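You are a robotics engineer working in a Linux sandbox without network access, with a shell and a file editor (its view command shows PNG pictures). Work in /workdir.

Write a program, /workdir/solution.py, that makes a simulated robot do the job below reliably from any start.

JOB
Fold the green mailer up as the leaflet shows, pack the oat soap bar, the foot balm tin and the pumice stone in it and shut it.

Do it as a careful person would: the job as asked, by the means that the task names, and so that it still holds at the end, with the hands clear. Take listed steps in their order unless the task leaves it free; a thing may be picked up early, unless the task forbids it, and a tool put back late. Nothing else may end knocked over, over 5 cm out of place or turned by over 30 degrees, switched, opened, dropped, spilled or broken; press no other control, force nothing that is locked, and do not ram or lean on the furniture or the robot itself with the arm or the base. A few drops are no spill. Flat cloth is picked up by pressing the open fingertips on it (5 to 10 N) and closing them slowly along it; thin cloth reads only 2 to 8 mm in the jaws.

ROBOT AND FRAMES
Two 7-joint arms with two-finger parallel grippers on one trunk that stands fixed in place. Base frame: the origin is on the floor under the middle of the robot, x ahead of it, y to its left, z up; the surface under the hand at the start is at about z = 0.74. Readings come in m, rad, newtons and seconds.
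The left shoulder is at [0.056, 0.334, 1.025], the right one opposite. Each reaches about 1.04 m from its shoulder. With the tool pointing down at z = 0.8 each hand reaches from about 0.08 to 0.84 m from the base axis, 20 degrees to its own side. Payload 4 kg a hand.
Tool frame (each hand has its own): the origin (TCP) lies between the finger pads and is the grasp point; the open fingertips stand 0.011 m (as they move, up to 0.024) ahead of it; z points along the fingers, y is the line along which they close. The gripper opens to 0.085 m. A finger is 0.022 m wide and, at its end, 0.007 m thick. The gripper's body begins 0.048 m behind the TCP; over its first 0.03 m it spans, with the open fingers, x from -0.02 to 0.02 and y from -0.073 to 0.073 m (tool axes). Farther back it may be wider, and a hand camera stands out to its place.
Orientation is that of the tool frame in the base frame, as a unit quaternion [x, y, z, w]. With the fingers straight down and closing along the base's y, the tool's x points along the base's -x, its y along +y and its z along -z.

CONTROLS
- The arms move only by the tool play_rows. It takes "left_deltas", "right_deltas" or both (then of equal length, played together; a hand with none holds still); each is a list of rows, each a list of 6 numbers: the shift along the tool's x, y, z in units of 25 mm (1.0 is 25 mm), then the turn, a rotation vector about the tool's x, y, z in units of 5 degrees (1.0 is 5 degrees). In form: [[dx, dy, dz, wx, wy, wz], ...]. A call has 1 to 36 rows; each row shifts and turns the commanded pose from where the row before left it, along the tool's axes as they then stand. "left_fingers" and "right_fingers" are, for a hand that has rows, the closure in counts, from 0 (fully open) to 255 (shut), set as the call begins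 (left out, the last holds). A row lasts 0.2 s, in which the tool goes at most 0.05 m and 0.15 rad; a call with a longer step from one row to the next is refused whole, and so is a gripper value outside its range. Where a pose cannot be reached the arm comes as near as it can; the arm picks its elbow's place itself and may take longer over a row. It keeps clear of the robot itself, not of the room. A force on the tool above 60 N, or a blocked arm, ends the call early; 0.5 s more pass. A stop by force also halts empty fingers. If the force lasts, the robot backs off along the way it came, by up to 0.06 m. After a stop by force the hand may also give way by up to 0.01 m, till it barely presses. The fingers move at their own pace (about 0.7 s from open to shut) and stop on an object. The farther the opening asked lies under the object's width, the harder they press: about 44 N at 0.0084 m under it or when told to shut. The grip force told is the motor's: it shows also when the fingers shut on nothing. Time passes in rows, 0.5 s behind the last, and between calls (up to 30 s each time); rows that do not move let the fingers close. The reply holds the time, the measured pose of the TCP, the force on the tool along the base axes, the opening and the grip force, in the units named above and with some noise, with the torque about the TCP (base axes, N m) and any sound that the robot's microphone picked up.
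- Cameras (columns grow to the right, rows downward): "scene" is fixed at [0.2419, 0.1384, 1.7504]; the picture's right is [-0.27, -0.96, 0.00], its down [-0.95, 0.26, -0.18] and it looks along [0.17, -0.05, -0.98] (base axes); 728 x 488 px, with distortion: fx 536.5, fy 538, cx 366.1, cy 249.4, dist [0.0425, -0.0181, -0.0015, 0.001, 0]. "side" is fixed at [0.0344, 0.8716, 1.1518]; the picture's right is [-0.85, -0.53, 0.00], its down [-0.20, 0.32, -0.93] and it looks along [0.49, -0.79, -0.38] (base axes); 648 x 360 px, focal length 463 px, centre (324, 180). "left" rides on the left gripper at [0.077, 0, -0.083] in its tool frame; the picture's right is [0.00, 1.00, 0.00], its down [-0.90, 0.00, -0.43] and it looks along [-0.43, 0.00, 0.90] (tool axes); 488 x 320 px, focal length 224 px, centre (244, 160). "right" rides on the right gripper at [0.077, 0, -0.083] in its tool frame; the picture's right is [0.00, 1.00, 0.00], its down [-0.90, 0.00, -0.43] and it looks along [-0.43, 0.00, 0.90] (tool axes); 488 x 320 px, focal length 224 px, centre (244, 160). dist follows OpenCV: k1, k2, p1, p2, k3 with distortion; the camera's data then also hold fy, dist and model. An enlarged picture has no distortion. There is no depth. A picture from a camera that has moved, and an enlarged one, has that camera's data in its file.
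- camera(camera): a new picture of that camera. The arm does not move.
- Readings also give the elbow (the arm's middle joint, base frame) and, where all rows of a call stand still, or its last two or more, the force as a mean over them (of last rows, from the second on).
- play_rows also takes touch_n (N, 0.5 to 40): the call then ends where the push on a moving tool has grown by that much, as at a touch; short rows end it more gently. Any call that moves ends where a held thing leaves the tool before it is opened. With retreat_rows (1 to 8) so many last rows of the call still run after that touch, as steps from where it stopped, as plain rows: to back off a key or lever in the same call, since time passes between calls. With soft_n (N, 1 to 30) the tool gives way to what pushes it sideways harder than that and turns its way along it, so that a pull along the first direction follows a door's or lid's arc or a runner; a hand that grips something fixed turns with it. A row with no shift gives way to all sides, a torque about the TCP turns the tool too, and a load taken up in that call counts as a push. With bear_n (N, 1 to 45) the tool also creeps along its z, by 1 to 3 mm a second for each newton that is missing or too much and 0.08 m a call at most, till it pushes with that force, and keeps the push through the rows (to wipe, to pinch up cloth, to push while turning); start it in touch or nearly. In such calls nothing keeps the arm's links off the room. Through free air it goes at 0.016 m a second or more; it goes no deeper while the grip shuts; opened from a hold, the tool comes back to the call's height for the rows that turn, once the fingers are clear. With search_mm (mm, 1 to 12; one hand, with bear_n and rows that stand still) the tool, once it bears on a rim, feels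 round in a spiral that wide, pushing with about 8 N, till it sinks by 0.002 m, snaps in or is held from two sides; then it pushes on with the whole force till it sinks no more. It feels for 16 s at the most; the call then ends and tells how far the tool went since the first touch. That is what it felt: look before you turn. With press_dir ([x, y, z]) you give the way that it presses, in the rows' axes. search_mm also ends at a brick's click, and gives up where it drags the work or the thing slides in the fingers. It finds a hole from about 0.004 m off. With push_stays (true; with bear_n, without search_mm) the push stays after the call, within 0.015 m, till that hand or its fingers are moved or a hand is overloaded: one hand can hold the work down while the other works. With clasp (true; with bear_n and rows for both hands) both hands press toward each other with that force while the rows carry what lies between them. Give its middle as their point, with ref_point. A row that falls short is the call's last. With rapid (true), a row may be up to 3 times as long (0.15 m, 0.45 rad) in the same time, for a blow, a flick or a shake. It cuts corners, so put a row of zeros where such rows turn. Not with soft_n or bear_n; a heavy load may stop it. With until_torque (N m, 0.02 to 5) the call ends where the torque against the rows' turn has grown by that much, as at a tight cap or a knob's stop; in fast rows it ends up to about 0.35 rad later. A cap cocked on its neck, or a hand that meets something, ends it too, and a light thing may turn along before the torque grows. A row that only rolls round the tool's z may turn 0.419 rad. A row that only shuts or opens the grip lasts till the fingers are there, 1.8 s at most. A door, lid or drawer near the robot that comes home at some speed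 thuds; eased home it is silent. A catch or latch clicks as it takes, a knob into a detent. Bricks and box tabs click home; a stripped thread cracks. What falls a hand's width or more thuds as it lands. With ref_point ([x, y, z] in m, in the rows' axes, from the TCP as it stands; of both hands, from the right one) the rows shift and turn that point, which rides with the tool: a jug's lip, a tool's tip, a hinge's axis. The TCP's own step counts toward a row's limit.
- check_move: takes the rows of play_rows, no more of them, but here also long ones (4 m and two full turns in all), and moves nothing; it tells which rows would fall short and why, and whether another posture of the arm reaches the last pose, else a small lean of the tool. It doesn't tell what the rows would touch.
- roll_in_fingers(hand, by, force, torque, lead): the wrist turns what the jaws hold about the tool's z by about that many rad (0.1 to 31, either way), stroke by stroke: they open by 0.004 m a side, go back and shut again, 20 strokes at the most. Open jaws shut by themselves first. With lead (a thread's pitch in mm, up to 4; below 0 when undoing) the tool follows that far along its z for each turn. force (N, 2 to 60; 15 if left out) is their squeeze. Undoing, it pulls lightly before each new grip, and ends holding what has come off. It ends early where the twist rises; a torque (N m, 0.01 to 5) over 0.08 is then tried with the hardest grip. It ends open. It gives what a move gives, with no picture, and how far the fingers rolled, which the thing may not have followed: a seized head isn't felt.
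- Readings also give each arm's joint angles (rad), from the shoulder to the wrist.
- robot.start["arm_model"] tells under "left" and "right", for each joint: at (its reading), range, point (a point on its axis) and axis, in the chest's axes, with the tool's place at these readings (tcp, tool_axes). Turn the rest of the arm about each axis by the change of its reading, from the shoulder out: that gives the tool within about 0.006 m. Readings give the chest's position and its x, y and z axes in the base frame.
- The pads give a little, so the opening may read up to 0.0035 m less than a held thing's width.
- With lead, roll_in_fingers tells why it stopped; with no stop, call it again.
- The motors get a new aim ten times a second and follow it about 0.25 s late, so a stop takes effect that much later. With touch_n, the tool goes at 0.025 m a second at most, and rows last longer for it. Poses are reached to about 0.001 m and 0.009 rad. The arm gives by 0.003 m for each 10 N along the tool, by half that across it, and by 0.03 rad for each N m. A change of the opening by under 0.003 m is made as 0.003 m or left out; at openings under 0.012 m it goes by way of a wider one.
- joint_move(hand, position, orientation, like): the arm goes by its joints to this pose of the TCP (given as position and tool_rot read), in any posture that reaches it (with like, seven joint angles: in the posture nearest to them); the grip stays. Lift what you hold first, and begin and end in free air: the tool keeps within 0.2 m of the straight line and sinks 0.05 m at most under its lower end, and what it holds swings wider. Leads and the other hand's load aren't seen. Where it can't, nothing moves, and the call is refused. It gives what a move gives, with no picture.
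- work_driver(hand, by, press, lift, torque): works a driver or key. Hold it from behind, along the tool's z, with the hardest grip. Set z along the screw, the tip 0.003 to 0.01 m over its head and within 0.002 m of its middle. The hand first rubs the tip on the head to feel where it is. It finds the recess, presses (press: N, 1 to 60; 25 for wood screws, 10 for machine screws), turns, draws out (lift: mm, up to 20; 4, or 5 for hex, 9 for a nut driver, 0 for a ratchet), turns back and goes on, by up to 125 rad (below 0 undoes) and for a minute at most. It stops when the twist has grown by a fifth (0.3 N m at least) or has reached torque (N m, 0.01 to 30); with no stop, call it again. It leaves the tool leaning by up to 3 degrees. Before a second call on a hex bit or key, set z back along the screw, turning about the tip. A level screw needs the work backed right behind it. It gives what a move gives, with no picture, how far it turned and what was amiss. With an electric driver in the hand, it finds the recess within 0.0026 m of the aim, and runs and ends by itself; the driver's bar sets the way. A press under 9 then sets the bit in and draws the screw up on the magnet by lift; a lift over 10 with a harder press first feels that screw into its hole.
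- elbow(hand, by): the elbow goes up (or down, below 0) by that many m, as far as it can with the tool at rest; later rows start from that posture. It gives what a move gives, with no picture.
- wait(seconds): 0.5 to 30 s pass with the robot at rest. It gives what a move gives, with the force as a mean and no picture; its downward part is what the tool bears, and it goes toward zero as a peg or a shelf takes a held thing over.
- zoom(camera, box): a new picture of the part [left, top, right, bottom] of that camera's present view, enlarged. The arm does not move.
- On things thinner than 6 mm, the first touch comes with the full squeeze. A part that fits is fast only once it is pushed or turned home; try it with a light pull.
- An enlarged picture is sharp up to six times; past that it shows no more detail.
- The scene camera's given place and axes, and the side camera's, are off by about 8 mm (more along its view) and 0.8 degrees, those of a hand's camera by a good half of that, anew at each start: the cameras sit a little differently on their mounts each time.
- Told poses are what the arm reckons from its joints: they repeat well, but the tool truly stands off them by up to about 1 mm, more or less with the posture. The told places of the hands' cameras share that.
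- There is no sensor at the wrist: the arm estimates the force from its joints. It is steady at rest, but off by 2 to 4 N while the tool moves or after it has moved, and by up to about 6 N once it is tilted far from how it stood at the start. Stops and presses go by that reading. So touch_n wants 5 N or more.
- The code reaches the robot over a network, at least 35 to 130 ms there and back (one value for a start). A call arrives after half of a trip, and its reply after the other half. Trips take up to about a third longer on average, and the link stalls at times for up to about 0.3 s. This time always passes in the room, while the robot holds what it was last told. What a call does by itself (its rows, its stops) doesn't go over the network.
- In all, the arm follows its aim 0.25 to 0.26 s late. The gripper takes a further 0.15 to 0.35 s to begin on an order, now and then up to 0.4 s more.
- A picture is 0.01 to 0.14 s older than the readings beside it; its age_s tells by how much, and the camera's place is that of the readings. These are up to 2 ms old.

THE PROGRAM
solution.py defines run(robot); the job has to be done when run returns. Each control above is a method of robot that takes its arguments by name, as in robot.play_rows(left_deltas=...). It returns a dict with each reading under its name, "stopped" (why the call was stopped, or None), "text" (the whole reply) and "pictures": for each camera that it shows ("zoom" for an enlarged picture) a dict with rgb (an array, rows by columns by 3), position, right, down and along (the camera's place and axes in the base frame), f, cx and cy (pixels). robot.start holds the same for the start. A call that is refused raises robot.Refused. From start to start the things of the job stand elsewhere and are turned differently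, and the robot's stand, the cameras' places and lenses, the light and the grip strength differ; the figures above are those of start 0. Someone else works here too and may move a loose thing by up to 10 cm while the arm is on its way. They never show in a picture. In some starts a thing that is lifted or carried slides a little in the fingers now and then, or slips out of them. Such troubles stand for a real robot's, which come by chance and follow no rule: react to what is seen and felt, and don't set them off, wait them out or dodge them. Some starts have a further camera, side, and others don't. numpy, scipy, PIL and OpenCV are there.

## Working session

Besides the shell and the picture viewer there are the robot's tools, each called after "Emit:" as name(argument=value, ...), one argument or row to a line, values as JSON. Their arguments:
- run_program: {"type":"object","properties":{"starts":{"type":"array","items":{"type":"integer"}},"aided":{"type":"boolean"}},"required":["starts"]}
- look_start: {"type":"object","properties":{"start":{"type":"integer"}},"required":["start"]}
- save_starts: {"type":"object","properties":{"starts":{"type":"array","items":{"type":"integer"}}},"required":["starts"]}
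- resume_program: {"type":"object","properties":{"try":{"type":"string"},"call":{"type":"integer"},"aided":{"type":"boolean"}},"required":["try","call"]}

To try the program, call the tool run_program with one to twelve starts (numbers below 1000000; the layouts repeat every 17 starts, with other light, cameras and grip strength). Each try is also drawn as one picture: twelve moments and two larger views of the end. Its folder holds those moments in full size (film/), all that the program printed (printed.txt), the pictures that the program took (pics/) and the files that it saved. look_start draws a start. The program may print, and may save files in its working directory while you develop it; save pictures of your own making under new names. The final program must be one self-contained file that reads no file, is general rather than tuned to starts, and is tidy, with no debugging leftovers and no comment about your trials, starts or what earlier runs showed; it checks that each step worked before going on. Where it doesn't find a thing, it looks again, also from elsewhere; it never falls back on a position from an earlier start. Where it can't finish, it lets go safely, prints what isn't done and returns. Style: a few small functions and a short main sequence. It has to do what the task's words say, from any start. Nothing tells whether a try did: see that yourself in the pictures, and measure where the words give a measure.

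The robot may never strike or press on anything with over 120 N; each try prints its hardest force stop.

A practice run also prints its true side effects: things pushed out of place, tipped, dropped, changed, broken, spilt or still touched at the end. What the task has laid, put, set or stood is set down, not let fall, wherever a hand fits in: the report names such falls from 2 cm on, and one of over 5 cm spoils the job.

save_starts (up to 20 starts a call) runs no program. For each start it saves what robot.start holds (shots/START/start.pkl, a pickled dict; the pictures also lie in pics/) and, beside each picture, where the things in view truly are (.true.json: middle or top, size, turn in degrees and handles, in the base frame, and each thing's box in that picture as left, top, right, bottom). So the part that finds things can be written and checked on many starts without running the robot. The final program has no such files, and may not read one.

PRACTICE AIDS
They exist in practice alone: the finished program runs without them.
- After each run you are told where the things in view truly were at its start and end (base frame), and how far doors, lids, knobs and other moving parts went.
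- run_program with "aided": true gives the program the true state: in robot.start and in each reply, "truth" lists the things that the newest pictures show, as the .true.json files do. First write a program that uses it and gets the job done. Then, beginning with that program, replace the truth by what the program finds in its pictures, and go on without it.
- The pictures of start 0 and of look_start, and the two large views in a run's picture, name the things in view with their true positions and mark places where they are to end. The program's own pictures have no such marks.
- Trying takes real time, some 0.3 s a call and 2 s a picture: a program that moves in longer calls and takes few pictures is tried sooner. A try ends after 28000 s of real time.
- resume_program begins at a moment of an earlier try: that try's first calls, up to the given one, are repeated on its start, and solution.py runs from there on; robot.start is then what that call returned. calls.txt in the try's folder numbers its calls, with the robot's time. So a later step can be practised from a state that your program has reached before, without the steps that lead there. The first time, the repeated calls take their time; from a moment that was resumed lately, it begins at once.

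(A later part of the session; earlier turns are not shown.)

```bash
cd /workdir; wc -l src/*.py; cat src/a_model.py; cat src/c_rig.py
```

```text
  118 src/a_model.py
  308 src/b_see.py
  166 src/c_rig.py
  310 src/d_fold.py
  313 src/e_pack.py
 1215 total
"""Fold a roll-end mailer, pack three things in it and shut it.

Lengths are in mm and angles in degrees. The box frame lies on the table under the middle of the
mailer's floor: x runs to the right wall, y towards the lid, z up. Sides are -1 (left) and +1 (right).
"""
import re
from collections import defaultdict, namedtuple

import cv2
import numpy as np
from scipy.spatial.transform import Rotation

LEFT, RIGHT = -1, 1
HAND = {LEFT: 'left', RIGHT: 'right'}
TABLE = 740.0
DOWN = np.diag([-1.0, 1.0, -1.0])
TIP = np.array([0, 0, 24.2])


class Failed(Exception):
    """A step did not work; the message tells what is left undone."""


# ---------------------------------------------------------------- geometry

def sin(a):
    return np.sin(np.radians(a))


def cos(a):
    return np.cos(np.radians(a))


def rot(axis, angle):
    c, s = cos(angle), sin(angle)
    return np.array({'x': [[1, 0, 0], [0, c, -s], [0, s, c]],
                     'y': [[c, 0, s], [0, 1, 0], [-s, 0, c]],
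                     'z': [[c, -s, 0], [s, c, 0], [0, 0, 1]]}[axis])


def aim(spin, front=0, right=0):
    """Fingers down and spun about the vertical, the wrist then leaning to the front and to the right."""
    return rot('x', front) @ rot('y', right) @ rot('z', spin) @ DOWN


def reach(gap):
    """How far the fingertips stand ahead of the TCP at this opening."""
    return np.sqrt(57.5 ** 2 - (gap / 2 - 5.5) ** 2) - 33


def mirrored(half):
    return half + [(-x, y) for x, y in half[::-1]]


def panels():
    """Each panel of the blank: (parent, axis of its crease, the crease's offset, outline when flat)."""
    notch = [(11 * sin(a), -112 + 11 * cos(a)) for a in (15, 45, 70, 90)]
    corner = [(50.3 + 22 * cos(a), 246.5 + 22 * sin(a)) for a in (0, 22, 45, 68, 90)]
    table = {'floor': (None, 'x', 0, mirrored([(88.3, -54.1), (88.3, 54.1)])),
             'front': ('floor', 'x', -54.1, mirrored(notch + [(85, -112), (85, -54.1)])),
             'back': ('floor', 'x', 54.1, mirrored([(85, 54.1), (85, 112)])),
             'lid': ('back', 'x', 112, mirrored([(77.2, 112), (77.2, 216.8)])),
             'tuck': ('lid', 'x', 216.8, mirrored([(72.3, 216.8)] + corner))}
    ear = [(85, 57), (131, 57), (134.5, 61), (134.5, 94), (110, 108.5), (85, 110)]
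    wing = [(77.2, 114), (86, 116), (97, 122), (110, 136), (125.5, 158), (125.5, 192.5), (77.2, 210)]
    inner = [(153, 51), (208.8, 48.3), (208.8, 38), (210.3, 37), (210.3, 20), (208.8, 19)]
    for s in HAND:
        for name, parent, outline in (
                ('front ear', 'front', [(x, -y) for x, y in ear]), ('back ear', 'back', ear), ('wing', 'lid', wing),
                ('outer', 'floor', [(88.3, -55.3), (146.2, -55.3), (146.2, 55.3), (88.3, 55.3)]),
                ('top', ('outer', s), [(146.2, -51.3), (153, -51.3), (153, 51.3), (146.2, 51.3)]),
                ('inner', ('top', s), inner + [(x, -y) for x, y in inner[::-1]])):
            table[name, s] = (parent, 'y', s * outline[0][0], [(s * x, y) for x, y in outline])
    return table


def rim_samples(spacing=7):
    """Places along every edge of the panels: the edge's two corners and the share of the way between them."""
    samples, first = [], 0
    for *_, outline in PANELS.values():
        for i in range(len(outline)):
            j = (i + 1) % len(outline)
            count = int(round(np.linalg.norm(np.subtract(outline[i], outline[j])) / spacing))
            samples += [(first + i, first + j, [(k + 0.5) / count]) for k in range(count)]
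        first += len(outline)
    return map(np.array, zip(*samples))


PANELS = panels()
RIM_FROM, RIM_TO, RIM_SHARE = rim_samples()


def box_frame(state):
    return np.array([state['x'], state['y'], TABLE]), rot('z', state['yaw'])


def slabs(state):
    """The mid-plane outline and the normal of each panel in the base frame, for a state that holds the
    mailer's x, y and yaw and the angle of each crease."""
    frames, found = {None: box_frame(state)}, []
    for name, (parent, axis, offset, outline) in PANELS.items():
        origin, R = frames[parent]
        pivot = np.array([0, offset, 1.5] if axis == 'x' else [offset, 0, 1.5])
        fold = rot(axis, state[name] * np.sign(offset) * (1 if axis == 'x' else -1))
        origin, R = frames[name] = origin + R @ (pivot - fold @ pivot), R @ fold
        found.append((np.array(outline) @ R[:, :2].T + origin + 1.5 * R[:, 2], R[:, 2]))
    return found


def gripper_hulls(gap):
    """Corner points of convex pieces that enclose a gripper, in its tool frame."""
    def block(x0, x1, y0, y1, z0, z1):
        return [(x, y, z) for x in (x0, x1) for y in (y0, y1) for z in (z0, z1)]
    y, z = gap / 2, reach(gap)
    joint = block(-18, 18, y, y + 32, z - 54, z - 37)
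    finger = [block(-11, 11, y, y + 13, z - 40, z), joint + block(-18, 18, 6, 66, -88, -68)]
    body = [block(-62, 40, -42, 42, -135, -85) + block(-20, 20, -35, 35, -70, -63), block(-45, 45, -45, 45, -330, -135)]
    return [np.array(h) * (1, s, 1) for h in finger for s in (-1, 1)] + [np.array(h) for h in body]


# ---------------------------------------------------------------- moving the hands

def pose(place, R, point=TIP):
    """The tool pose that puts a point of the tool at a place."""
    return np.array(place, float) - R @ point, R


def spin_and_lean(side, R):
    """A tool's turn about the vertical, within that wrist's own range, and its lean as a rotation vector."""
    axis = np.cross([0, 0, -1], R[:, 2])
    lean = axis / max(np.linalg.norm(axis), 1e-9) * np.arctan2(np.linalg.norm(axis), -R[2, 2])
    upright = Rotation.from_rotvec(-lean).as_matrix() @ R @ DOWN
    least = -60 if side == LEFT else -270
    return (np.degrees(np.arctan2(upright[1, 0], upright[0, 0])) - least) % 360 + least, lean


def fine_path(side, poses, step, turn):
    """The poses after the first, filled in so that none is more than a step and a turn from the one before."""
    path = []
    for (p0, R0), (p1, R1) in zip(poses, poses[1:]):
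        (spin0, lean0), (spin1, lean1) = spin_and_lean(side, R0), spin_and_lean(side, R1)
        angle = np.hypot(spin1 - spin0, np.degrees(np.linalg.norm(lean1 - lean0)))
        count = max(1, int(np.ceil(max(np.linalg.norm(p1 - p0) / step, angle / turn) - 1e-3)))
        while True:
            shares = np.arange(count + 1) / count
            turns = [Rotation.from_rotvec(lean0 + t * (lean1 - lean0)).as_matrix() @ aim(spin0 + t * (spin1 - spin0)) for t in shares]
            if max(Rotation.from_matrix(a.T @ b).magnitude() for a, b in zip(turns, turns[1:])) < 0.145:
                break
            count += 1
        path += [(p0 + t * (p1 - p0), R) for t, R in zip(shares[1:], turns[1:])]
    return path


def rows(poses):
    return [np.r_[R0.T @ (p1 - p0) / 25, Rotation.from_matrix(R0.T @ R1).as_rotvec(degrees=True) / 5].tolist()
            for (p0, R0), (p1, R1) in zip(poses, poses[1:])]


class Rig:
    """The two hands, moved by poses in the box frame, and what is known about the mailer."""

    def __init__(self, robot):
        self.robot, self.reply = robot, robot.start
        self.goal = {side: measured(self.reply, side) for side in HAND}
        self.state = defaultdict(float)
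        self.springy = set()
        self.table, self.clicks = None, 0

    def local(self, p, R):
        origin, B = box_frame(self.state)
        return B.T @ (p - origin), B.T @ R

    def world(self, p, R):
        origin, B = box_frame(self.state)
        return origin + B @ p, B @ R

    def shifted(self, side, x, y, z):
        p, R = self.local(*self.goal[side])
        return p + (x, y, z), R

    def gap(self, side):
        return 1000 * self.reply[HAND[side] + '_finger_gap']

    def posture(self, side, target):
        """Goes to a pose with the elbow out and the wrist in the middle of its range."""
        p, R = self.world(*target)
        spin = np.radians(spin_and_lean(side, R)[0])
        like = [-0.7, 1.2, -1.5, 2.1, 1.25, 1.35, 1.77 - spin] if side == LEFT else [0.5, 1.2, -1.2, 1.3, 1.1, 1.35, 1.57 + spin]
        self.reply = self.robot.joint_move(hand=HAND[side], position=(p / 1000).tolist(), like=[float(q) for q in like],
                                           orientation=Rotation.from_matrix(R).as_quat().tolist())
        if self.reply['stopped']:
            self.goal[side] = measured(self.reply, side)
            raise Failed(self.reply['stopped'])
        self.goal[side] = p, R

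    def set_elbow(self, side, swivel=76):
        """Swings an elbow that has drifted back to so many degrees outward from straight up."""
        shoulder, (p, R) = np.array([56, -334 * side, 1025]), measured(self.reply, side)
        outward = side * np.cross(p - 310 * R[:, 2] - shoulder, (0, 0, 1))
        upward = side * np.cross(outward, p - 310 * R[:, 2] - shoulder)
        outward, upward = outward / np.linalg.norm(outward), upward / np.linalg.norm(upward)
        out, up = np.array([outward, upward]) @ (1000 * np.array(self.reply[HAND[side] + '_elbow']) - shoulder)
        if out > 0 and abs(np.degrees(np.arctan2(out, up)) - swivel) > 8:
            self.reply = self.robot.elbow(hand=HAND[side], by=(np.hypot(out, up) * cos(swivel) - up) * upward[2] / 1000)

    def move(self, ways, gaps=None, step=44, turn=8, still=0, **options):
        """Plays the hands' ways together. The openings are set as the move begins."""
        gaps = gaps or {}
        paths = {side: fine_path(side, [self.goal[side]] + ([self.world(*p) for p in ways.get(side, [])] or [self.goal[side]]), step, turn)
                 for side in {*ways, *gaps}}
        count = max(map(len, paths.values())) + still
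        paths = {side: path + path[-1:] * (count - len(path)) for side, path in paths.items()}
        fingers = {HAND[side] + '_fingers': round(255 * (1 - gap / 85)) for side, gap in gaps.items()}
        return self.play(paths, fingers, options)

    def play(self, paths, fingers, options, hitches=0):
        """Returns False if the move ended at a touch that was asked for."""
        deltas = {HAND[side] + '_deltas': rows([self.goal[side]] + path[:36]) for side, path in paths.items()}
        self.reply = self.robot.play_rows(**deltas, **fingers, **options)
        self.clicks += ''.join(re.findall('heard:.*', self.reply['text'])).count('click')
        stopped = self.reply['stopped'] or ''
        if stopped or 'out of reach' in self.reply['text']:
            self.goal.update({side: measured(self.reply, side) for side in HAND if side in paths or HAND[side] in stopped})
            if 'touch_n' in options and 'as was asked' in self.reply['text']:
                return False
            if not stopped and all(np.linalg.norm(path[-1][0] - self.goal[side][0]) < 2 + 3 * hitches for side, path in paths.items()):
                return True
            if hitches > 1 or stopped and 'left the tool' not in self.reply['text']:
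                raise Failed(stopped or 'a pose is out of reach')
            row = re.search(r'stopped in row (\d+)', self.reply['text'])
            rest = {side: path[int(row[1]) - 1 if row else min(len(path), 36) - 1:] for side, path in paths.items()}
            paths = {side: fine_path(side, [self.goal[side]] + path, 45, 8.3) for side, path in rest.items()}
            count = max(map(len, paths.values()))
            return self.play({side: p[:1] * (count - len(p)) + p for side, p in paths.items()}, {}, options, hitches + 1)
        self.goal.update({side: path[:36][-1] for side, path in paths.items()})
        rest = {side: path[36:] for side, path in paths.items() if len(path) > 36}
        return self.play(rest, {}, options, hitches) if rest else True

    def go(self, side, way=(), gap=None, **options):
        return self.move({side: way}, None if gap is None else {side: gap}, **options)

    def views(self, sides=HAND):
        return [View(side, self.robot.camera(camera=HAND[side])['pictures'][HAND[side]], self.reply, self.state) for side in sides]

    def settle(self, angles):
        """Notes creases that are held at known angles from now on."""
        self.state.update(angles)
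        self.springy -= set(angles)

    def look(self, expected=None, sides=HAND):
        """Finds the mailer's place and its free creases' angles anew; expected gives those that were just moved."""
        expected, views = expected or {}, self.views(sides)
        self.springy |= set(expected)
        spread = {'x': 10, 'y': 10, 'yaw': 4, **{name: 15 if name in expected else 5 for name in self.springy}}
        guesses = [defaultdict(float, {**self.state, **angles}) for angles in ([expected, {}] if expected else [{}])]
        state, share = min((fit(views, guess, spread) for guess in guesses), key=lambda found: clash(views, found[0]))
        if share < 0.6:
            state, share = min((fit(views, guess, spread) for guess in likely_places(views, guesses[0])),
                               key=lambda found: clash(views, found[0]))
        if share < 0.4:
            raise Failed('the mailer is not seen as it should be')
        self.state = state
        return views

    def arrive(self, ways, gaps=None, swivel=76):
        """Moves, looks, and follows the mailer if it is not where it was thought to be."""
        self.move(ways, gaps)
        for side in ways:
            self.set_elbow(side, swivel)
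        self.look()
        for _ in range(3):
            if all(np.linalg.norm(self.world(*way[-1])[0] - self.goal[side][0]) < 10 for side, way in ways.items()):
                break
            self.move({side: way[-1:] for side, way in ways.items()})
            self.look()

    def let_go(self):
        """Frees whatever the hands hold and draws them back and up."""
        self.move({}, {side: min(self.gap(side) + 14, 85) for side in HAND}, still=2)
        ways = {}
        for side in HAND:
            p, R = self.local(*self.goal[side])
            ways[side] = [(p - 60 * R[:, 2], R), (p - 60 * R[:, 2] + (0, 0, max(0, 160 - p[2])), R)]
        self.move(ways, step=20)
```

```bash
cd /workdir; cat src/e_pack.py
```

```text
# ---------------------------------------------------------------- packing

def at_lid(side, x, height, depth, point, tilt=20, yaw=0, angle=0):
    """A hand that comes from its side: a point of it at x, so high up the lid and so deep in front of it."""
    lid = rot('x', angle)
    R = lid @ rot('z', side * yaw) @ aim(90 - 90 * side, 0, side * (90 - tilt))
    return pose((0, 54.1, 59.4) + lid @ (side * x, -depth, height), R, point)


def hold_lid(rig):
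    """The left hand holds the box by its upright lid."""
    rig.arrive({LEFT: [pose((-170, -20, 110), aim(120, 15, -20)), at_lid(LEFT, 150, 65, 0, TIP)]}, {LEFT: 50})
    rig.go(LEFT, [at_lid(LEFT, 61, 67, 0, TIP)])
    rig.go(LEFT, gap=0, still=4)
    if rig.gap(LEFT) < 1.2:
        raise Failed('the lid is not in the fingers')


def floor_under(rig, place):
    """How high over the table a thing lies there, on the tray or beside it."""
    return 4 * (rig.table.to_tray[tuple(cells(place))] == 0)


def holds(rig, thing):
    return abs(rig.gap(RIGHT) - thing.width + 0.5) < 3 and rig.reply['right_gripper_force'] > 5


def lower(rig, way):
    """Lowers the right hand gently; False if it meets something on the way."""
    return rig.go(RIGHT, way, step=15, touch_n=10) or rig.go(RIGHT, way[-1:], step=15, touch_n=10)


def drag(rig, start, end):
    """The shut fingertips press on a thing that lies where it cannot be gripped and slide it along."""
    R = aim(90, 10, 12)
    at = lambda z: pose((*start, z), R, corner_on(R, (0, 0, 1)))
    rig.go(RIGHT, [at(100)], 0, still=1)
    if not rig.go(RIGHT, [at(14)], step=15, touch_n=8):
        rig.go(RIGHT, [rig.shifted(RIGHT, 0, 0, -3), rig.shifted(RIGHT, *np.subtract(end, start), -3)], step=6, still=1)
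    rig.go(RIGHT, [rig.shifted(RIGHT, 0, 0, 70)], step=20)


def locate(rig, thing, last):
    """Looks for a thing where it was last seen, then from other places and farther afield."""
    box = np.array([rig.state['x'], rig.state['y']])
    for around, z, spin in ((last, 930, -90), (last, 980, -20), (last, 940, -150), ((last + box) / 2, 1000, -90),
                            (box - (40, 0), 1000, 0), (last, 1050, -60)):
        x, y = around[:2] + rot('z', spin)[:2, 0] * 25
        rig.go(RIGHT, [rig.shifted(RIGHT, 0, 0, 20), above(rig, x, y, z, spin)], 85)
        rig.set_elbow(RIGHT)
        found = find_thing(thing, rig.views([RIGHT]), rig.state, around, 240, 4)
        if found is not None:
            return found
    raise Failed(f'the {thing.name} is not found')


def pick(rig, thing, last):
    """Grips a thing across its width and lifts it; returns the place it is taken from."""
    def grip(up, back=0):
        R = rot('z', (place[2] + 160) % 180 - 250) @ aim(90, 14) if thing.side else aim(-90)
        z = TABLE + floor_under(rig, place) + thing.height - thing.grip + up
        return rig.local(*pose((*place[:2], z), R, (back, 0, reach(thing.width))))

    place = locate(rig, thing, last)
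    for _ in range(7):
        x, y, _ = rig.local(np.r_[place[:2], TABLE], DOWN)[0]
        if 88 < x < 155 and abs(y) < 110:
            drag(rig, (x, y), (175, min(y, -10)))
            place = locate(rig, thing, place[:2])
        rig.go(RIGHT, [grip(85, 40)], 85)
        seen = find_thing(thing, rig.views([RIGHT]), rig.state, place, 150, floor_under(rig, place))
        before, place = place, locate(rig, thing, place[:2]) if seen is None else seen
        if np.linalg.norm(place[:2] - before[:2]) > 15:
            continue
        rig.go(RIGHT, [grip(85), grip(40)], thing.width + 18, still=1)
        if lower(rig, [grip(0)]):
            rig.go(RIGHT, gap=thing.width - 5, still=4)
        if holds(rig, thing):
            rig.go(RIGHT, [grip(35)], step=20)
            if holds(rig, thing):
                return place[:2]
        rig.go(RIGHT, gap=thing.width + 18, still=2)
        rig.go(RIGHT, [grip(60)])
    raise Failed(f'the {thing.name} cannot be picked up')


def over_floor(thing, up, dx=0, dy=0):
    """The pose that holds a thing so far from where it is set down: as near to its wall as the fingers allow."""
    x, y, R = (thing.side * (44 - thing.width / 2), 3, aim(90, 14)) if thing.side else (0, -14, aim(0))
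    return pose((x + dx, y + dy, 3 + thing.height - thing.grip + up), R, (0, 0, reach(thing.width)))


def carry(rig, thing):
    aside = 170 - 22 * thing.side
    rig.go(RIGHT, [over_floor(thing, 40, aside + 25, -15), over_floor(thing, 80, aside - 15, -10)])
    if holds(rig, thing):
        rig.go(RIGHT, [over_floor(thing, 80, 0, -5 * abs(thing.side))])


def take_up(rig, thing, place):
    """Slides a thing that has fallen into the box to where the fingers fit beside it, and grips it again."""
    dx, gap = -8 * thing.side, thing.width + (14 if thing.side else 5)
    p, R = over_floor(thing, 0, dx)
    room = (p + R[:, 2] * reach(thing.width))[:2]
    if np.linalg.norm(place - room) > 3:
        drag(rig, place, room)
    rig.go(RIGHT, [over_floor(thing, 80, dx, -5)], gap, still=1)
    lower(rig, [over_floor(thing, 50, dx), over_floor(thing, 1, dx)])
    rig.go(RIGHT, gap=thing.width - 5, still=4)
    if holds(rig, thing):
        rig.go(RIGHT, [over_floor(thing, 12, dx), over_floor(thing, 12)], step=8)
    else:
        rig.go(RIGHT, gap=gap, still=2)


def set_down(rig, thing):
    """Lowers a thing to the floor and pushes it, if it is a bar, to just short of its wall. False if it was lost."""
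    lower(rig, [over_floor(thing, 45)] * int(rig.goal[RIGHT][0][2] > TABLE + 90) + [over_floor(thing, 0.5)])
    held = holds(rig, thing)
    rig.go(RIGHT, gap=thing.width + 4, still=3)
    rig.go(RIGHT, [rig.shifted(RIGHT, 0, -4, 30 if thing.side else 80)], step=15)
    if held and thing.side:
        pusher = lambda x, z: pose((thing.side * x, 3, z), aim(90, 14))
        rig.go(RIGHT, [pusher(29 - thing.width, 34)], 0, still=2)
        rig.go(RIGHT, [pusher(29 - thing.width, 10), pusher(15.5, 10)], step=12, still=2)
        rig.go(RIGHT, [pusher(8, 10), pusher(8, 60)], step=20)
    return held


def look_in(rig):
    rig.go(RIGHT, [rig.shifted(RIGHT, 0, -5, max(0, TABLE + 120 - rig.goal[RIGHT][0][2]))])
    rig.go(RIGHT, [pose((-30, 10, 125), aim(90, 0, 18))], 0)
    return contents(rig.look()[-1], rig.state)


def stow(rig, thing, before):
    """Brings a thing to its place in the box, also after it has slipped. Takes and returns the box's contents."""
    last, place = rig.table.tray, None
    for attempt in range(7):
        if place is None:
            last = (pick(rig, thing, last) + (rig.state['x'], rig.state['y'] - 120)) / 2
            carry(rig, thing)
        else:
            take_up(rig, thing, place)
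        placed = holds(rig, thing) and set_down(rig, thing)
        after = look_in(rig)
        place = newcomer(before, after)
        if place is not None and (attempt > 3 or placed and abs(place[0] - 50 * thing.side) < 9):
            return after
    raise Failed(f'the {thing.name} does not get into the box')


def pack(rig):
    """The two bars go to the side walls, leaving room for the lid's wings; the tin goes between them."""
    inside = look_in(rig)
    for thing in THINGS:
        inside = stow(rig, thing, inside)


# ---------------------------------------------------------------- shutting the lid

WEDGE = {RIGHT: (65, 16), LEFT: (57, 14)}
SLANT = aim(90, 18, 30)


def at_wing(side, x, depth, gap, height=84, angle=0):
    """The front finger's pad at x and so deep in front of the lid, the other finger behind the lid."""
    return at_lid(side, x, height, depth, (11, -side * gap / 2, reach(gap)), 12, 6, angle)


def wedge(side, angle=0):
    """The jaws hold the lid and its folded wing between them."""
    x, gap = WEDGE[side]
    return at_wing(side, x, gap - 1.8, gap, angle=angle)


def at_tuck(rig, side, x):
    """A hand that comes from its side, the tuck flap's plane between its fingers and their tips at x."""
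    flap = rot('x', rig.state['tuck'] - 6)
    return pose((side * x, 54.1, 164.2) + flap @ (0, 0, 18 + x / 5), flap @ aim(90 - 90 * side, 0, 78 * side))


def on_tuck(lid, angle, radius, off=0, R=SLANT, x=-55):
    """The shut fingertips on the tuck flap's outside, so far from its crease, for those angles of lid and flap."""
    along, normal = rot('x', lid + angle)[:, 2], rot('x', lid + angle)[:, 1]
    crease = np.array([x, 54.1, 59.4]) + 104.8 * rot('x', lid)[:, 2]
    return pose(crease + radius * along + (1.5 + off) * normal, R, corner_on(R, normal))


def on_lid(angle, off=0):
    lid = rot('x', angle)
    return pose((-10, 54.1, 59.4) + lid @ (0, 1.5 + off, 92), SLANT, corner_on(SLANT, (0, 0, 1)))


def bend_tuck(rig):
    R = aim(0, 10, 15)
    flap = lambda angle, off=0: on_tuck(0, angle, 38, off, R, 0)
    rig.go(RIGHT, [rig.shifted(RIGHT, 0, -10, 90), pose((0, 30, 250), R), pose((0, 80, 245), R), flap(0, 20)], 0)
    rig.go(RIGHT, [flap(angle) for angle in range(0, 121, 15)], step=12)
    rig.go(RIGHT, [flap(90), flap(65), flap(58, 10), pose((60, 0, 240), R)], step=20)
    rig.go(RIGHT, [pose((170, 30, 200), aim(0, 0, 50))])
    rig.set_elbow(RIGHT, 70)
    rig.look({'tuck': 58})
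    if rig.state['tuck'] < 35:
        raise Failed('the tuck flap is not bent')


def hold_tuck(rig, side):
    rig.go(side, [at_tuck(rig, side, 15)], step=25)
    rig.go(side, gap=0, still=4)
    if rig.gap(side) < 1.2:
        raise Failed('the tuck flap is not in the fingers')


def fold_wing(rig, side):
    """One finger sweeps a wing round its crease, and the jaws squeeze it against the lid."""
    for radius in 33, 38, 38:
        rig.go(side, [at_wing(side, 150, -24, 36)], 36)
        rig.set_elbow(side, 96 + 20 * side)
        rig.go(side, [at_wing(side, 112, -18, 36, 78)])
        sweep = [at_wing(side, 78.7 + radius * cos(a), radius * sin(a) - 8, 36, 78) for a in (0, 20, 40, 60, 80)]
        rig.go(side, sweep + [at_wing(side, 76, 26, 36, 80), at_wing(side, WEDGE[side][0], 21, 36)], step=9)
        rig.go(side, [wedge(side)], WEDGE[side][1], still=3)
        rig.go(side, [at_wing(side, 72, 20, 26)], 26, still=1)
        rig.go(side, [at_wing(side, 120, 20, 26)], step=15)
        rig.go(side, [at_tuck(rig, side, 120)], 32)
        rig.look({('wing', side): 65})
        if rig.state['wing', side] > 20:
            return rig.settle({('wing', side): 65})
        rig.go(side, [at_wing(side, 150, 20, 26)])
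    raise Failed(f'the {HAND[side]} wing is not folded')


def fold_wings(rig):
    """Each wing is folded while the other hand holds the tuck flap; then both hands wedge their wing to the lid."""
    rig.go(LEFT, gap=32, still=2)
    rig.go(LEFT, [at_lid(LEFT, 150, 65, 0, TIP), at_tuck(rig, LEFT, 120)])
    rig.look()
    for side in RIGHT, LEFT:
        hold_tuck(rig, -side)
        fold_wing(rig, side)
        rig.go(-side, gap=26, still=2)
        rig.go(-side, [at_tuck(rig, -side, 130)])
    rig.move({side: [at_wing(side, 120, 19, 26)] for side in HAND}, {LEFT: 26})
    for side in HAND:
        rig.set_elbow(side, 96 + 20 * side)
    rig.look()
    rig.move({side: [at_wing(side, 95, 19, 26)] for side in HAND})
    rig.move({side: [at_wing(side, WEDGE[side][0] + 3, 19, 26)] for side in HAND}, step=8)
    rig.move({side: [wedge(side)] for side in HAND}, {side: WEDGE[side][1] for side in HAND}, still=3)


def tuck_in(rig):
    """The lid is lowered until the wings are inside the walls, then on with the flap pushed behind the front wall."""
    rig.move({side: [wedge(side, angle) for angle in range(5, 51, 5)] for side in HAND})
    rig.go(RIGHT, [at_wing(RIGHT, 68, 17, 24, angle=50)], 24, still=1)
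    rig.go(RIGHT, [at_wing(RIGHT, x, 17, 24, angle=50) for x in (84, 100, 140)], step=14)
    rig.go(RIGHT, [pose((135, -55, 170), SLANT)], 0)
    angles = 54, 58, 62, 65, 68
    for push in 124, 130, 136:
        rig.go(RIGHT, [pose((40, -50, 195), SLANT)])
        rig.set_elbow(RIGHT, 70)
        rig.state.update({'lid': 46, 'tuck': 50, ('wing', RIGHT): 88})
        rig.look()
        rig.go(RIGHT, [on_tuck(50, 45, 38, 25)])
        rig.go(RIGHT, [on_tuck(50, *k) for k in ((55, 38), (70, 37), (85, 35), (100, 32), (push, 28))], step=10)
        rig.move({LEFT: [wedge(LEFT, a) for a in angles], RIGHT: [on_tuck(a, push, 26) for a in angles]})
        held_up = measured(rig.reply, LEFT)[0][2] - rig.goal[LEFT][0][2]
        rig.go(RIGHT, [on_tuck(68, 105, 26, 12), on_tuck(68, 105, -20, 12), pose((30, -40, 150), SLANT)], step=15)
        rig.state['lid'] = 65
        rig.look({'tuck': 104})
        if held_up < 3 and rig.state['tuck'] > 82:
            return
        rig.go(LEFT, [wedge(LEFT, a) for a in (62, 56, 50)])
    raise Failed('the tuck flap does not go in')


def shut_lid(rig):
    """The right hand takes the lid over from the left one and presses it home."""
    rig.go(RIGHT, [on_lid(68, 15), on_lid(68)], step=15)
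    rig.go(LEFT, [at_wing(LEFT, 60, 13, 24, angle=68)], 24, still=1)
    rig.go(LEFT, [at_wing(LEFT, x, 13, 24, angle=68) for x in (84, 100, 140)], step=14)
    rig.settle({('wing', LEFT): 89, ('wing', RIGHT): 89})
    for last in 93, 95, 97:
        rig.go(RIGHT, [on_lid(angle) for angle in (72, 76, 80, 84, 88, last)], step=8, still=1, touch_n=18)
        rig.go(RIGHT, [on_lid(90, 20)], step=10)
        rig.move({LEFT: [at_wing(LEFT, 200, 13, 24, angle=68)], RIGHT: [pose((30, -60, 150), aim(90, 10, 10))]})
        rig.state.update(lid=75, tuck=98)
        rig.look({'lid': 90, 'tuck': 90})
        if rig.state['lid'] > 85 and rig.state['tuck'] > 80:
            return
    raise Failed('the lid does not stay shut with its flap inside')


STEPS = (survey, square_up, raise_back, raise_front, fold_right_ears, fold_left_ears, stand_walls, roll_left_wall,
         roll_right_wall, finish_box, hold_lid, pack, bend_tuck, fold_wings, tuck_in, shut_lid)


def run(robot):
    rig, undone = Rig(robot), list(STEPS)
    try:
        while undone:
            undone[0](rig)
            undone.pop(0)
        print('The mailer is folded, packed and shut.')
    except (Failed, robot.Refused) as problem:
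        print(f'Stopped: {problem}. Not done:', ', '.join(step.__name__.replace('_', ' ') for step in undone))
    try:
        rig.let_go()
    except (Failed, robot.Refused) as problem:
        print(f'The hands are not clear: {problem}')
```

```bash
cd /workdir; cat src/b_see.py
```

```text
# ---------------------------------------------------------------- seeing the mailer

class View:
    """One picture of a hand camera, white-balanced, with the share of green card in each pixel and with
    the grippers masked out. The state's entries (side, 0..5) correct the camera's given place and axes."""

    def __init__(self, side, picture, reply, state):
        self.side, self.f, self.centre = side, picture['f'], np.array([picture['cx'], picture['cy']]) - 0.5
        self.place = 1000 * np.array(picture['position'])
        self.axes = np.array([picture['right'], picture['down'], picture['along']]).T
        self.rgb = np.asarray(picture['rgb'], np.float32)
        self.size = np.array(self.rgb.shape[1::-1])
        self.free = self.unhidden(reply, state)
        if ('white', side) not in state:
            state['white', side] = self.table_colour(state)
        self.rgb /= state['white', side]
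        self.green = self.card_share()

    def camera(self, state):
        error = np.array([state[self.side, i] for i in range(6)])
        return self.place + self.axes @ error[:3], self.axes @ Rotation.from_rotvec(np.radians(error[3:])).as_matrix()

    def pixels(self, seen):
        return self.centre + self.f * seen[..., :2] / np.maximum(seen[..., 2:], 1e-3)

    def paint(self, shapes, scale=1.0, convex=False):
        """A mask of polygons given in the camera's frame."""
        mask = np.zeros((self.size[::-1] * scale).astype(int), np.uint8)
        for shape in shapes:
            ahead = in_front(shape, convex)
            if len(ahead) > 2:
                corners = np.int32(np.round(16 * ((self.pixels(ahead) + 0.5) * scale - 0.5)))
                cv2.fillPoly(mask, [cv2.convexHull(corners) if convex else corners], 255, shift=4)
        return mask

    def unhidden(self, reply, state):
        place, axes = self.camera(state)
        hulls = []
        for side, hand in HAND.items():
            p, R = measured(reply, side)
            pieces = gripper_hulls(1000 * reply[hand + '_finger_gap'])
            hulls += [(h @ R.T + p - place) @ axes for h in (pieces[:4] if side == self.side else pieces)]
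        margin = 9 if state[self.side, 0] else 31
        return cv2.dilate(self.paint(hulls, convex=True), np.ones((margin, margin), np.uint8)) == 0

    def table_colour(self, state):
        """The tint of the bare table: the commonest among the bright pixels that are not green."""
        colours = self.rgb[self.free] + 1
        colours = colours[(colours[:, 1] < 1.2 * colours[:, 0]) & (colours.max(1) < 253)]
        colours = colours[colours[:, 1] > np.percentile(colours[:, 1], 50)]
        return np.median(colours / colours[:, 1:2], axis=0)

    def card_share(self):
        r, g, b = cv2.split(cv2.GaussianBlur(self.rgb, (0, 0), 0.6))
        excess = g - (r + b) / 2
        pure = np.minimum(excess / (g + 6) / 0.22, (g - r) / (g + 6) / 0.22)
        near = np.ones((5, 5), np.uint8)
        edge = excess / np.maximum(cv2.dilate(excess, near), 1) * (cv2.dilate(pure, near) > 1)
        inside = cv2.erode(np.clip(2 * pure - 1, 0, 1), np.ones((3, 3), np.uint8))
        return np.maximum(np.clip(2 * edge - 0.5, 0, 1), inside)

    def faces(self, state, parts):
        """Each panel's near face in the camera's frame."""
        place, axes = self.camera(state)
        return [(p + 1.5 * n * np.sign((place - p[0]) @ n) - place) @ axes for p, n in parts]

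    def rim(self, state, parts):
        """Points along all panels' edges in the camera's frame, and a step along the edge at each."""
        corners = np.vstack(self.faces(state, parts))
        along = corners[RIM_TO] - corners[RIM_FROM]
        return corners[RIM_FROM] + RIM_SHARE * along, along / np.linalg.norm(along, axis=1, keepdims=True)

    def edges(self, state, parts, width):
        """Which rim points lie on the silhouette, their outward normals, how far out the green ends there
        (up to width pixels) and how far that can be trusted."""
        points, along = self.rim(state, parts)
        at = self.pixels(points)
        normal = (self.pixels(points + along) - at) @ [[0, 1], [-1, 0]]
        stretch = np.linalg.norm(normal, axis=1) + 1e-9
        normal /= stretch[:, None]
        across = np.float32(at[:, None] + np.arange(0.5 - width, width)[:, None] * normal[:, None])
        sample = lambda image: cv2.remap(np.float32(image), across, None, cv2.INTER_LINEAR)
        model = sample(self.paint(self.faces(state, parts)) / 255)
        step = model[:, :width].mean(1) - model[:, width:].mean(1)
        near = model[:, width - 3] - model[:, width + 2]
        used = (abs(step) > 0.9 - 1 / width) & (abs(near) > 0.9) & (sample(self.free).min(1) > 0.99) & (points[:, 2] > 25)
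        facing = np.vstack([np.tile(n, (len(p), 1)) for p, n in parts])[RIM_FROM] @ self.axes
        used &= abs(np.sum(facing * points, 1)) > 0.12 * np.linalg.norm(points, axis=1)
        offset = sample(self.green).sum(1) - width
        doubt = np.hypot(width / 4, 0.8 * self.f / points[:, 2].clip(1))
        return used, (normal * np.sign(step)[:, None])[used], offset[used], doubt[used]

    def from_above(self, image, state, x, y, z=0.0):
        """The image's values at these base-frame places, z over the table; 0 outside the picture."""
        place, axes = self.camera(state)
        uv = self.pixels((np.dstack([x, y, np.full(x.shape, TABLE + z)]) - place) @ axes)
        return cv2.remap(np.float32(image), np.float32(uv), None, cv2.INTER_LINEAR)


def measured(reply, side):
    hand = HAND[side]
    return 1000 * np.array(reply[hand + '_position']), Rotation.from_quat(reply[hand + '_tool_rot']).as_matrix()


def in_front(points, convex, near=8.0):
    """The part of a polygon, or of a convex body, that lies in front of the camera."""
    if points[:, 2].min() > near:
        return points
    kept = []
    for i, a in enumerate(points):
        if a[2] > near:
            kept.append(a)
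        for b in points[:i] if convex else [points[(i + 1) % len(points)]]:
            if (a[2] > near) != (b[2] > near):
                kept.append(a + (b - a) * (near - a[2]) / (b[2] - a[2]))
    return np.array(kept)


def fit(views, state, spread, widths=(24, 24, 12, 12, 6, 6, 3, 3)):
    """Fits the entries of the state that spread names, each held near its old value by its spread.
    Returns the new state and the share of the silhouette that runs along an edge of the green."""
    keys, sigma = list(spread), np.array(list(spread.values()), float)
    start, state = np.array([state[k] for k in keys]), state.copy()
    for width in widths:
        parts = slabs(state)
        edges = [view.edges(state, parts, width) for view in views]
        offset, doubt = (np.concatenate([e[i] for e in edges]) for i in (2, 3))

        def outward(changed):
            moved = defaultdict(float, {**state, **changed})
            parts = slabs(moved)
            return np.concatenate([np.sum(v.pixels(v.rim(moved, parts)[0][used]) * normal, 1)
                                   for v, (used, normal, _, _) in zip(views, edges)])

        here, now = outward({}), np.array([state[k] for k in keys])
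        slopes = np.array([(outward({k: state[k] + 0.01}) - here) / 0.01 for k in keys])
        move = np.zeros(len(keys))
        for _ in range(4):
            weight = 1 / (doubt ** 2 + 2 * (offset - move @ slopes) ** 2)
            move = np.linalg.solve(slopes * weight @ slopes.T + np.diag(sigma ** -2),
                                   slopes * weight @ offset + (start - now) / sigma ** 2)
        state.update(zip(keys, now + move))
    return state, np.sum(abs(offset) < 0.8 * width) / max(len(offset), 15)


def clash(views, state):
    """How many pixels differ between the model's silhouette and the green that is seen."""
    parts = slabs(state)
    return sum(np.sum((abs(v.paint(v.faces(state, parts), 0.25) / 255 - v.green[2::4, 2::4]) > 0.5) & v.free[2::4, 2::4])
               for v in views)


def likely_places(views, state, count=4):
    """The shifted and turned states near this one that suit the pictures best."""
    shifts = range(-125, 126, 25)
    states = [defaultdict(float, {**state, 'x': state['x'] + x, 'y': state['y'] + y, 'yaw': state['yaw'] + turn})
              for x in shifts for y in shifts for turn in (-30, -15, 0, 15, 30)]
    return [state] + sorted(states, key=lambda s: clash(views, s))[:count]


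# ---------------------------------------------------------------- seeing the table and the things

GRID = 4.0
GRID_X, GRID_Y = np.meshgrid(np.arange(100, 1000, GRID), np.arange(-500, 800, GRID), indexing='ij')


def table_map(views, state, image_of, x=GRID_X, y=GRID_Y, z=0.0):
    """The mean over the views of an image of theirs, laid onto a level grid; nan where none shows it."""
    total = sum(v.from_above(image_of(v) * v.free, state, x, y, z) for v in views)
    weight = sum(v.from_above(v.free, state, x, y, z) for v in views)
    return np.where(weight > 0.5, total / np.maximum(weight, 0.5), np.nan)


def best_match(votes, x, y, stencil_of, yaws, handicap=0):
    """The score, x, y and yaw at which a turned stencil gathers the most votes."""
    found = []
    for yaw in yaws:
        score = cv2.filter2D(np.float32(np.nan_to_num(votes)), -1, np.float32(stencil_of(yaw)), borderType=cv2.BORDER_CONSTANT) - handicap
        at = np.unravel_index(score.argmax(), score.shape)
        found.append((score[at], x[at], y[at], yaw))
    return max(found)


def slab_stencil(length, width, corner, inner, outer, pitch, yaw):
    """Gives the mean within a rounded rectangle, to a depth of inner, less the mean of a band round it."""
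    half = int((np.hypot(length, width) / 2 + outer) / pitch)
    x, y = pitch * np.mgrid[-half:half + 1, -half:half + 1]
    u = abs(x * cos(yaw) + y * sin(yaw)) - length / 2 + corner
    v = abs(y * cos(yaw) - x * sin(yaw)) - width / 2 + corner
    distance = np.hypot(u.clip(0), v.clip(0)) + np.maximum(u, v).clip(None, 0) - corner
    within = lambda d: np.clip((d - distance) / pitch + 0.5, 0, 1)
    inside, outside = within(0) - within(-inner), within(outer) - within(0)
    return inside / inside.sum() - outside / outside.sum()


def find_blank(views, state):
    """The flat blank's x, y and yaw, by a search of the whole table."""
    def stencil(yaw, half=75):
        mask = np.zeros((2 * half + 1,) * 2, np.float32)
        for points, _ in slabs(defaultdict(float, yaw=yaw)):
            cv2.fillPoly(mask, [np.int32(np.round(points[:, 1::-1] / GRID + half))], 1)
        return mask
    votes = table_map(views, state, lambda v: v.green) - 0.5
    return dict(zip(('x', 'y', 'yaw'), best_match(votes, GRID_X, GRID_Y, stencil, range(-270, 90, 5))[1:]))


def cells(points):
    """The row and column of the table's grid for base-frame points."""
    index = np.round((np.asarray(points)[..., :2] - (GRID_X[0, 0], GRID_Y[0, 0])) / GRID)
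    return np.int32(np.clip(index, 0, np.array(GRID_X.shape) - 1))


def distance_to(polygons):
    mask = np.ones(GRID_X.shape, np.uint8)
    for polygon in polygons:
        cv2.fillPoly(mask, [cells(polygon)[:, ::-1].copy()], 0)
    return cv2.distanceTransform(mask, cv2.DIST_L2, 5) * GRID


def tints(view):
    """The logarithms of red over green and of green over blue."""
    r, g, b = cv2.split(np.log(cv2.GaussianBlur(view.rgb, (0, 0), 0.8) + 8))
    return r - g, g - b


class Table:
    """The table's near edge, the tray, and how much room there is round the tray and the leaflet."""

    def __init__(self, views, state):
        warm = table_map(views, state, lambda v: sum(tints(v)))
        light = table_map(views, state, lambda v: np.log(v.rgb[..., 1] + 10))
        bare = distance_to([points for points, _ in slabs(state)]) > 8
        near = bare & (abs(GRID_Y - state['y']) < 450)
        rise = lambda image, most: np.nan_to_num(np.roll(image, -2, 0) - np.roll(image, 2, 0)).clip(-most, most)
        onto_table = (rise(light, 0.5) - 2 * rise(warm, 0.25)) * near * (GRID_X < state['x'])
        self.edge = GRID_X[onto_table.sum(1).argmax(), 0]
        ridge = cv2.morphologyEx(np.float32(np.nan_to_num(warm)).clip(0), cv2.MORPH_TOPHAT, np.ones((7, 7)))
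        cream = (warm.clip(0, 0.15) + 2 * ridge.clip(0, 0.1)) * bare * (GRID_X > self.edge + 4)
        tin = cv2.morphologyEx(np.uint8(table_map(views, state, purple, z=25) > 0.4), cv2.MORPH_OPEN, np.ones((4, 4)))
        to_tin = cv2.distanceTransform(1 - tin, cv2.DIST_L2, 5) * GRID
        rim = lambda yaw: slab_stencil(250, 150, 12, 10, 12, GRID, yaw)
        score, x, y, yaw = best_match(cream, GRID_X, GRID_Y, rim, range(0, 180, 3), np.clip((to_tin - 70) / 2000, 0, 0.07))
        self.tray = np.array([x, y]) if score > 0.05 else None
        self.to_tray = distance_to([cv2.boxPoints(((x, y), (250, 150), yaw))])
        drawn = (table_map(views, state, lambda v: v.green) > 0.2) & near & (GRID_X > state['x'] + 100)
        drawn = cv2.morphologyEx(np.uint8(drawn), cv2.MORPH_OPEN, np.ones((3, 3), np.uint8)) > 0
        leaflet = [cv2.convexHull(np.float32(np.c_[GRID_X[drawn], GRID_Y[drawn]]))[:, 0]] if drawn.any() else []
        self.clearance = np.minimum(self.to_tray, distance_to(leaflet) - 40)

    def room(self, outline, x, y, yaw):
        """The least distance from the tray and the leaflet of box-frame points, for arrays of x and y."""
        places = np.stack([x, y], -1)[..., None, :] + outline @ rot('z', yaw)[:2, :2].T
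        index = cells(places)
        return self.clearance[index[..., 0], index[..., 1]].min(-1)


def purple(view):
    return np.clip(-tints(view)[1] / 0.2, 0, 1)


def brown(view):
    red, yellow = tints(view)
    return np.clip((red + yellow - 0.2) / 0.25, 0, 1) * (red > 0.08) * (yellow > 0.08)


def stony(view):
    red, yellow = tints(view)
    pink = np.clip((1.5 * red - yellow) / 0.06, -0.3, 1.3) * (red > 0)
    return pink * (1 - np.clip(3 * purple(view), 0, 1)) * np.clip((0.4 - red - yellow) / 0.1, 0, 1)


# The patch is where a thing shows its telling colour (length, width, corner radius), at these depths below its top.
# The side is that of the wall beside which it is packed; grip is how far down the fingers take it.
Thing = namedtuple('Thing', 'name width height colour patch depths side grip')
THINGS = (Thing('oat soap bar', 44, 23, brown, (69, 18, 1), (0,), RIGHT, 17),
          Thing('pumice stone', 40, 22, stony, (73, 39, 8), (3, 18), LEFT, 17),
          Thing('foot balm tin', 48, 21, purple, (48, 48, 24), (0, 5), 0, 10))
INSIDE = np.dstack(np.meshgrid(np.arange(-78, 79, 2), np.arange(-50, 51, 2), [0]))


def find_thing(thing, views, state, around, radius, floor):
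    """The x, y and yaw of a thing that lies so high over the table near that place, or None."""
    yaws = range(0, 180, 6) if thing.side else [0]
    for pitch in 3.0, 1.0:
        steps = np.arange(-radius, radius + 1, pitch)
        x, y = np.meshgrid(around[0] + steps, around[1] + steps, indexing='ij')
        votes = np.min([table_map(views, state, thing.colour, x, y, floor + thing.height - d) for d in thing.depths], axis=0)
        if thing.colour is not stony:
            votes = cv2.morphologyEx(np.float32(np.nan_to_num(votes)), cv2.MORPH_CLOSE, np.ones((int(9 / pitch),) * 2))
        score, *around, yaw = best_match(votes, x, y, lambda a: slab_stencil(*thing.patch, 30, 9, pitch, a), yaws)
        radius, yaws = 60, yaw + np.arange(-6, 7) if thing.side else yaws
    return np.array([*around, yaw]) if score > 0.48 else None


def contents(view, state):
    """A map of the tints inside the box."""
    origin, B = box_frame(state)
    x, y, _ = np.moveaxis(origin + INSIDE @ B.T, 2, 0)
    return np.dstack([table_map([view], state, lambda _: tint, x, y, 19) for tint in tints(view)])


def newcomer(before, after):
    """The box-frame x and y of what is new in the second map of the box's contents, or None."""
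    changed = np.uint8(np.linalg.norm(np.nan_to_num(after - before), axis=2) > 0.16)
    changed = cv2.morphologyEx(changed, cv2.MORPH_OPEN, np.ones((6, 6))) > 0
    return INSIDE[changed].mean(0)[:2] if changed.sum() > 120 else None
```

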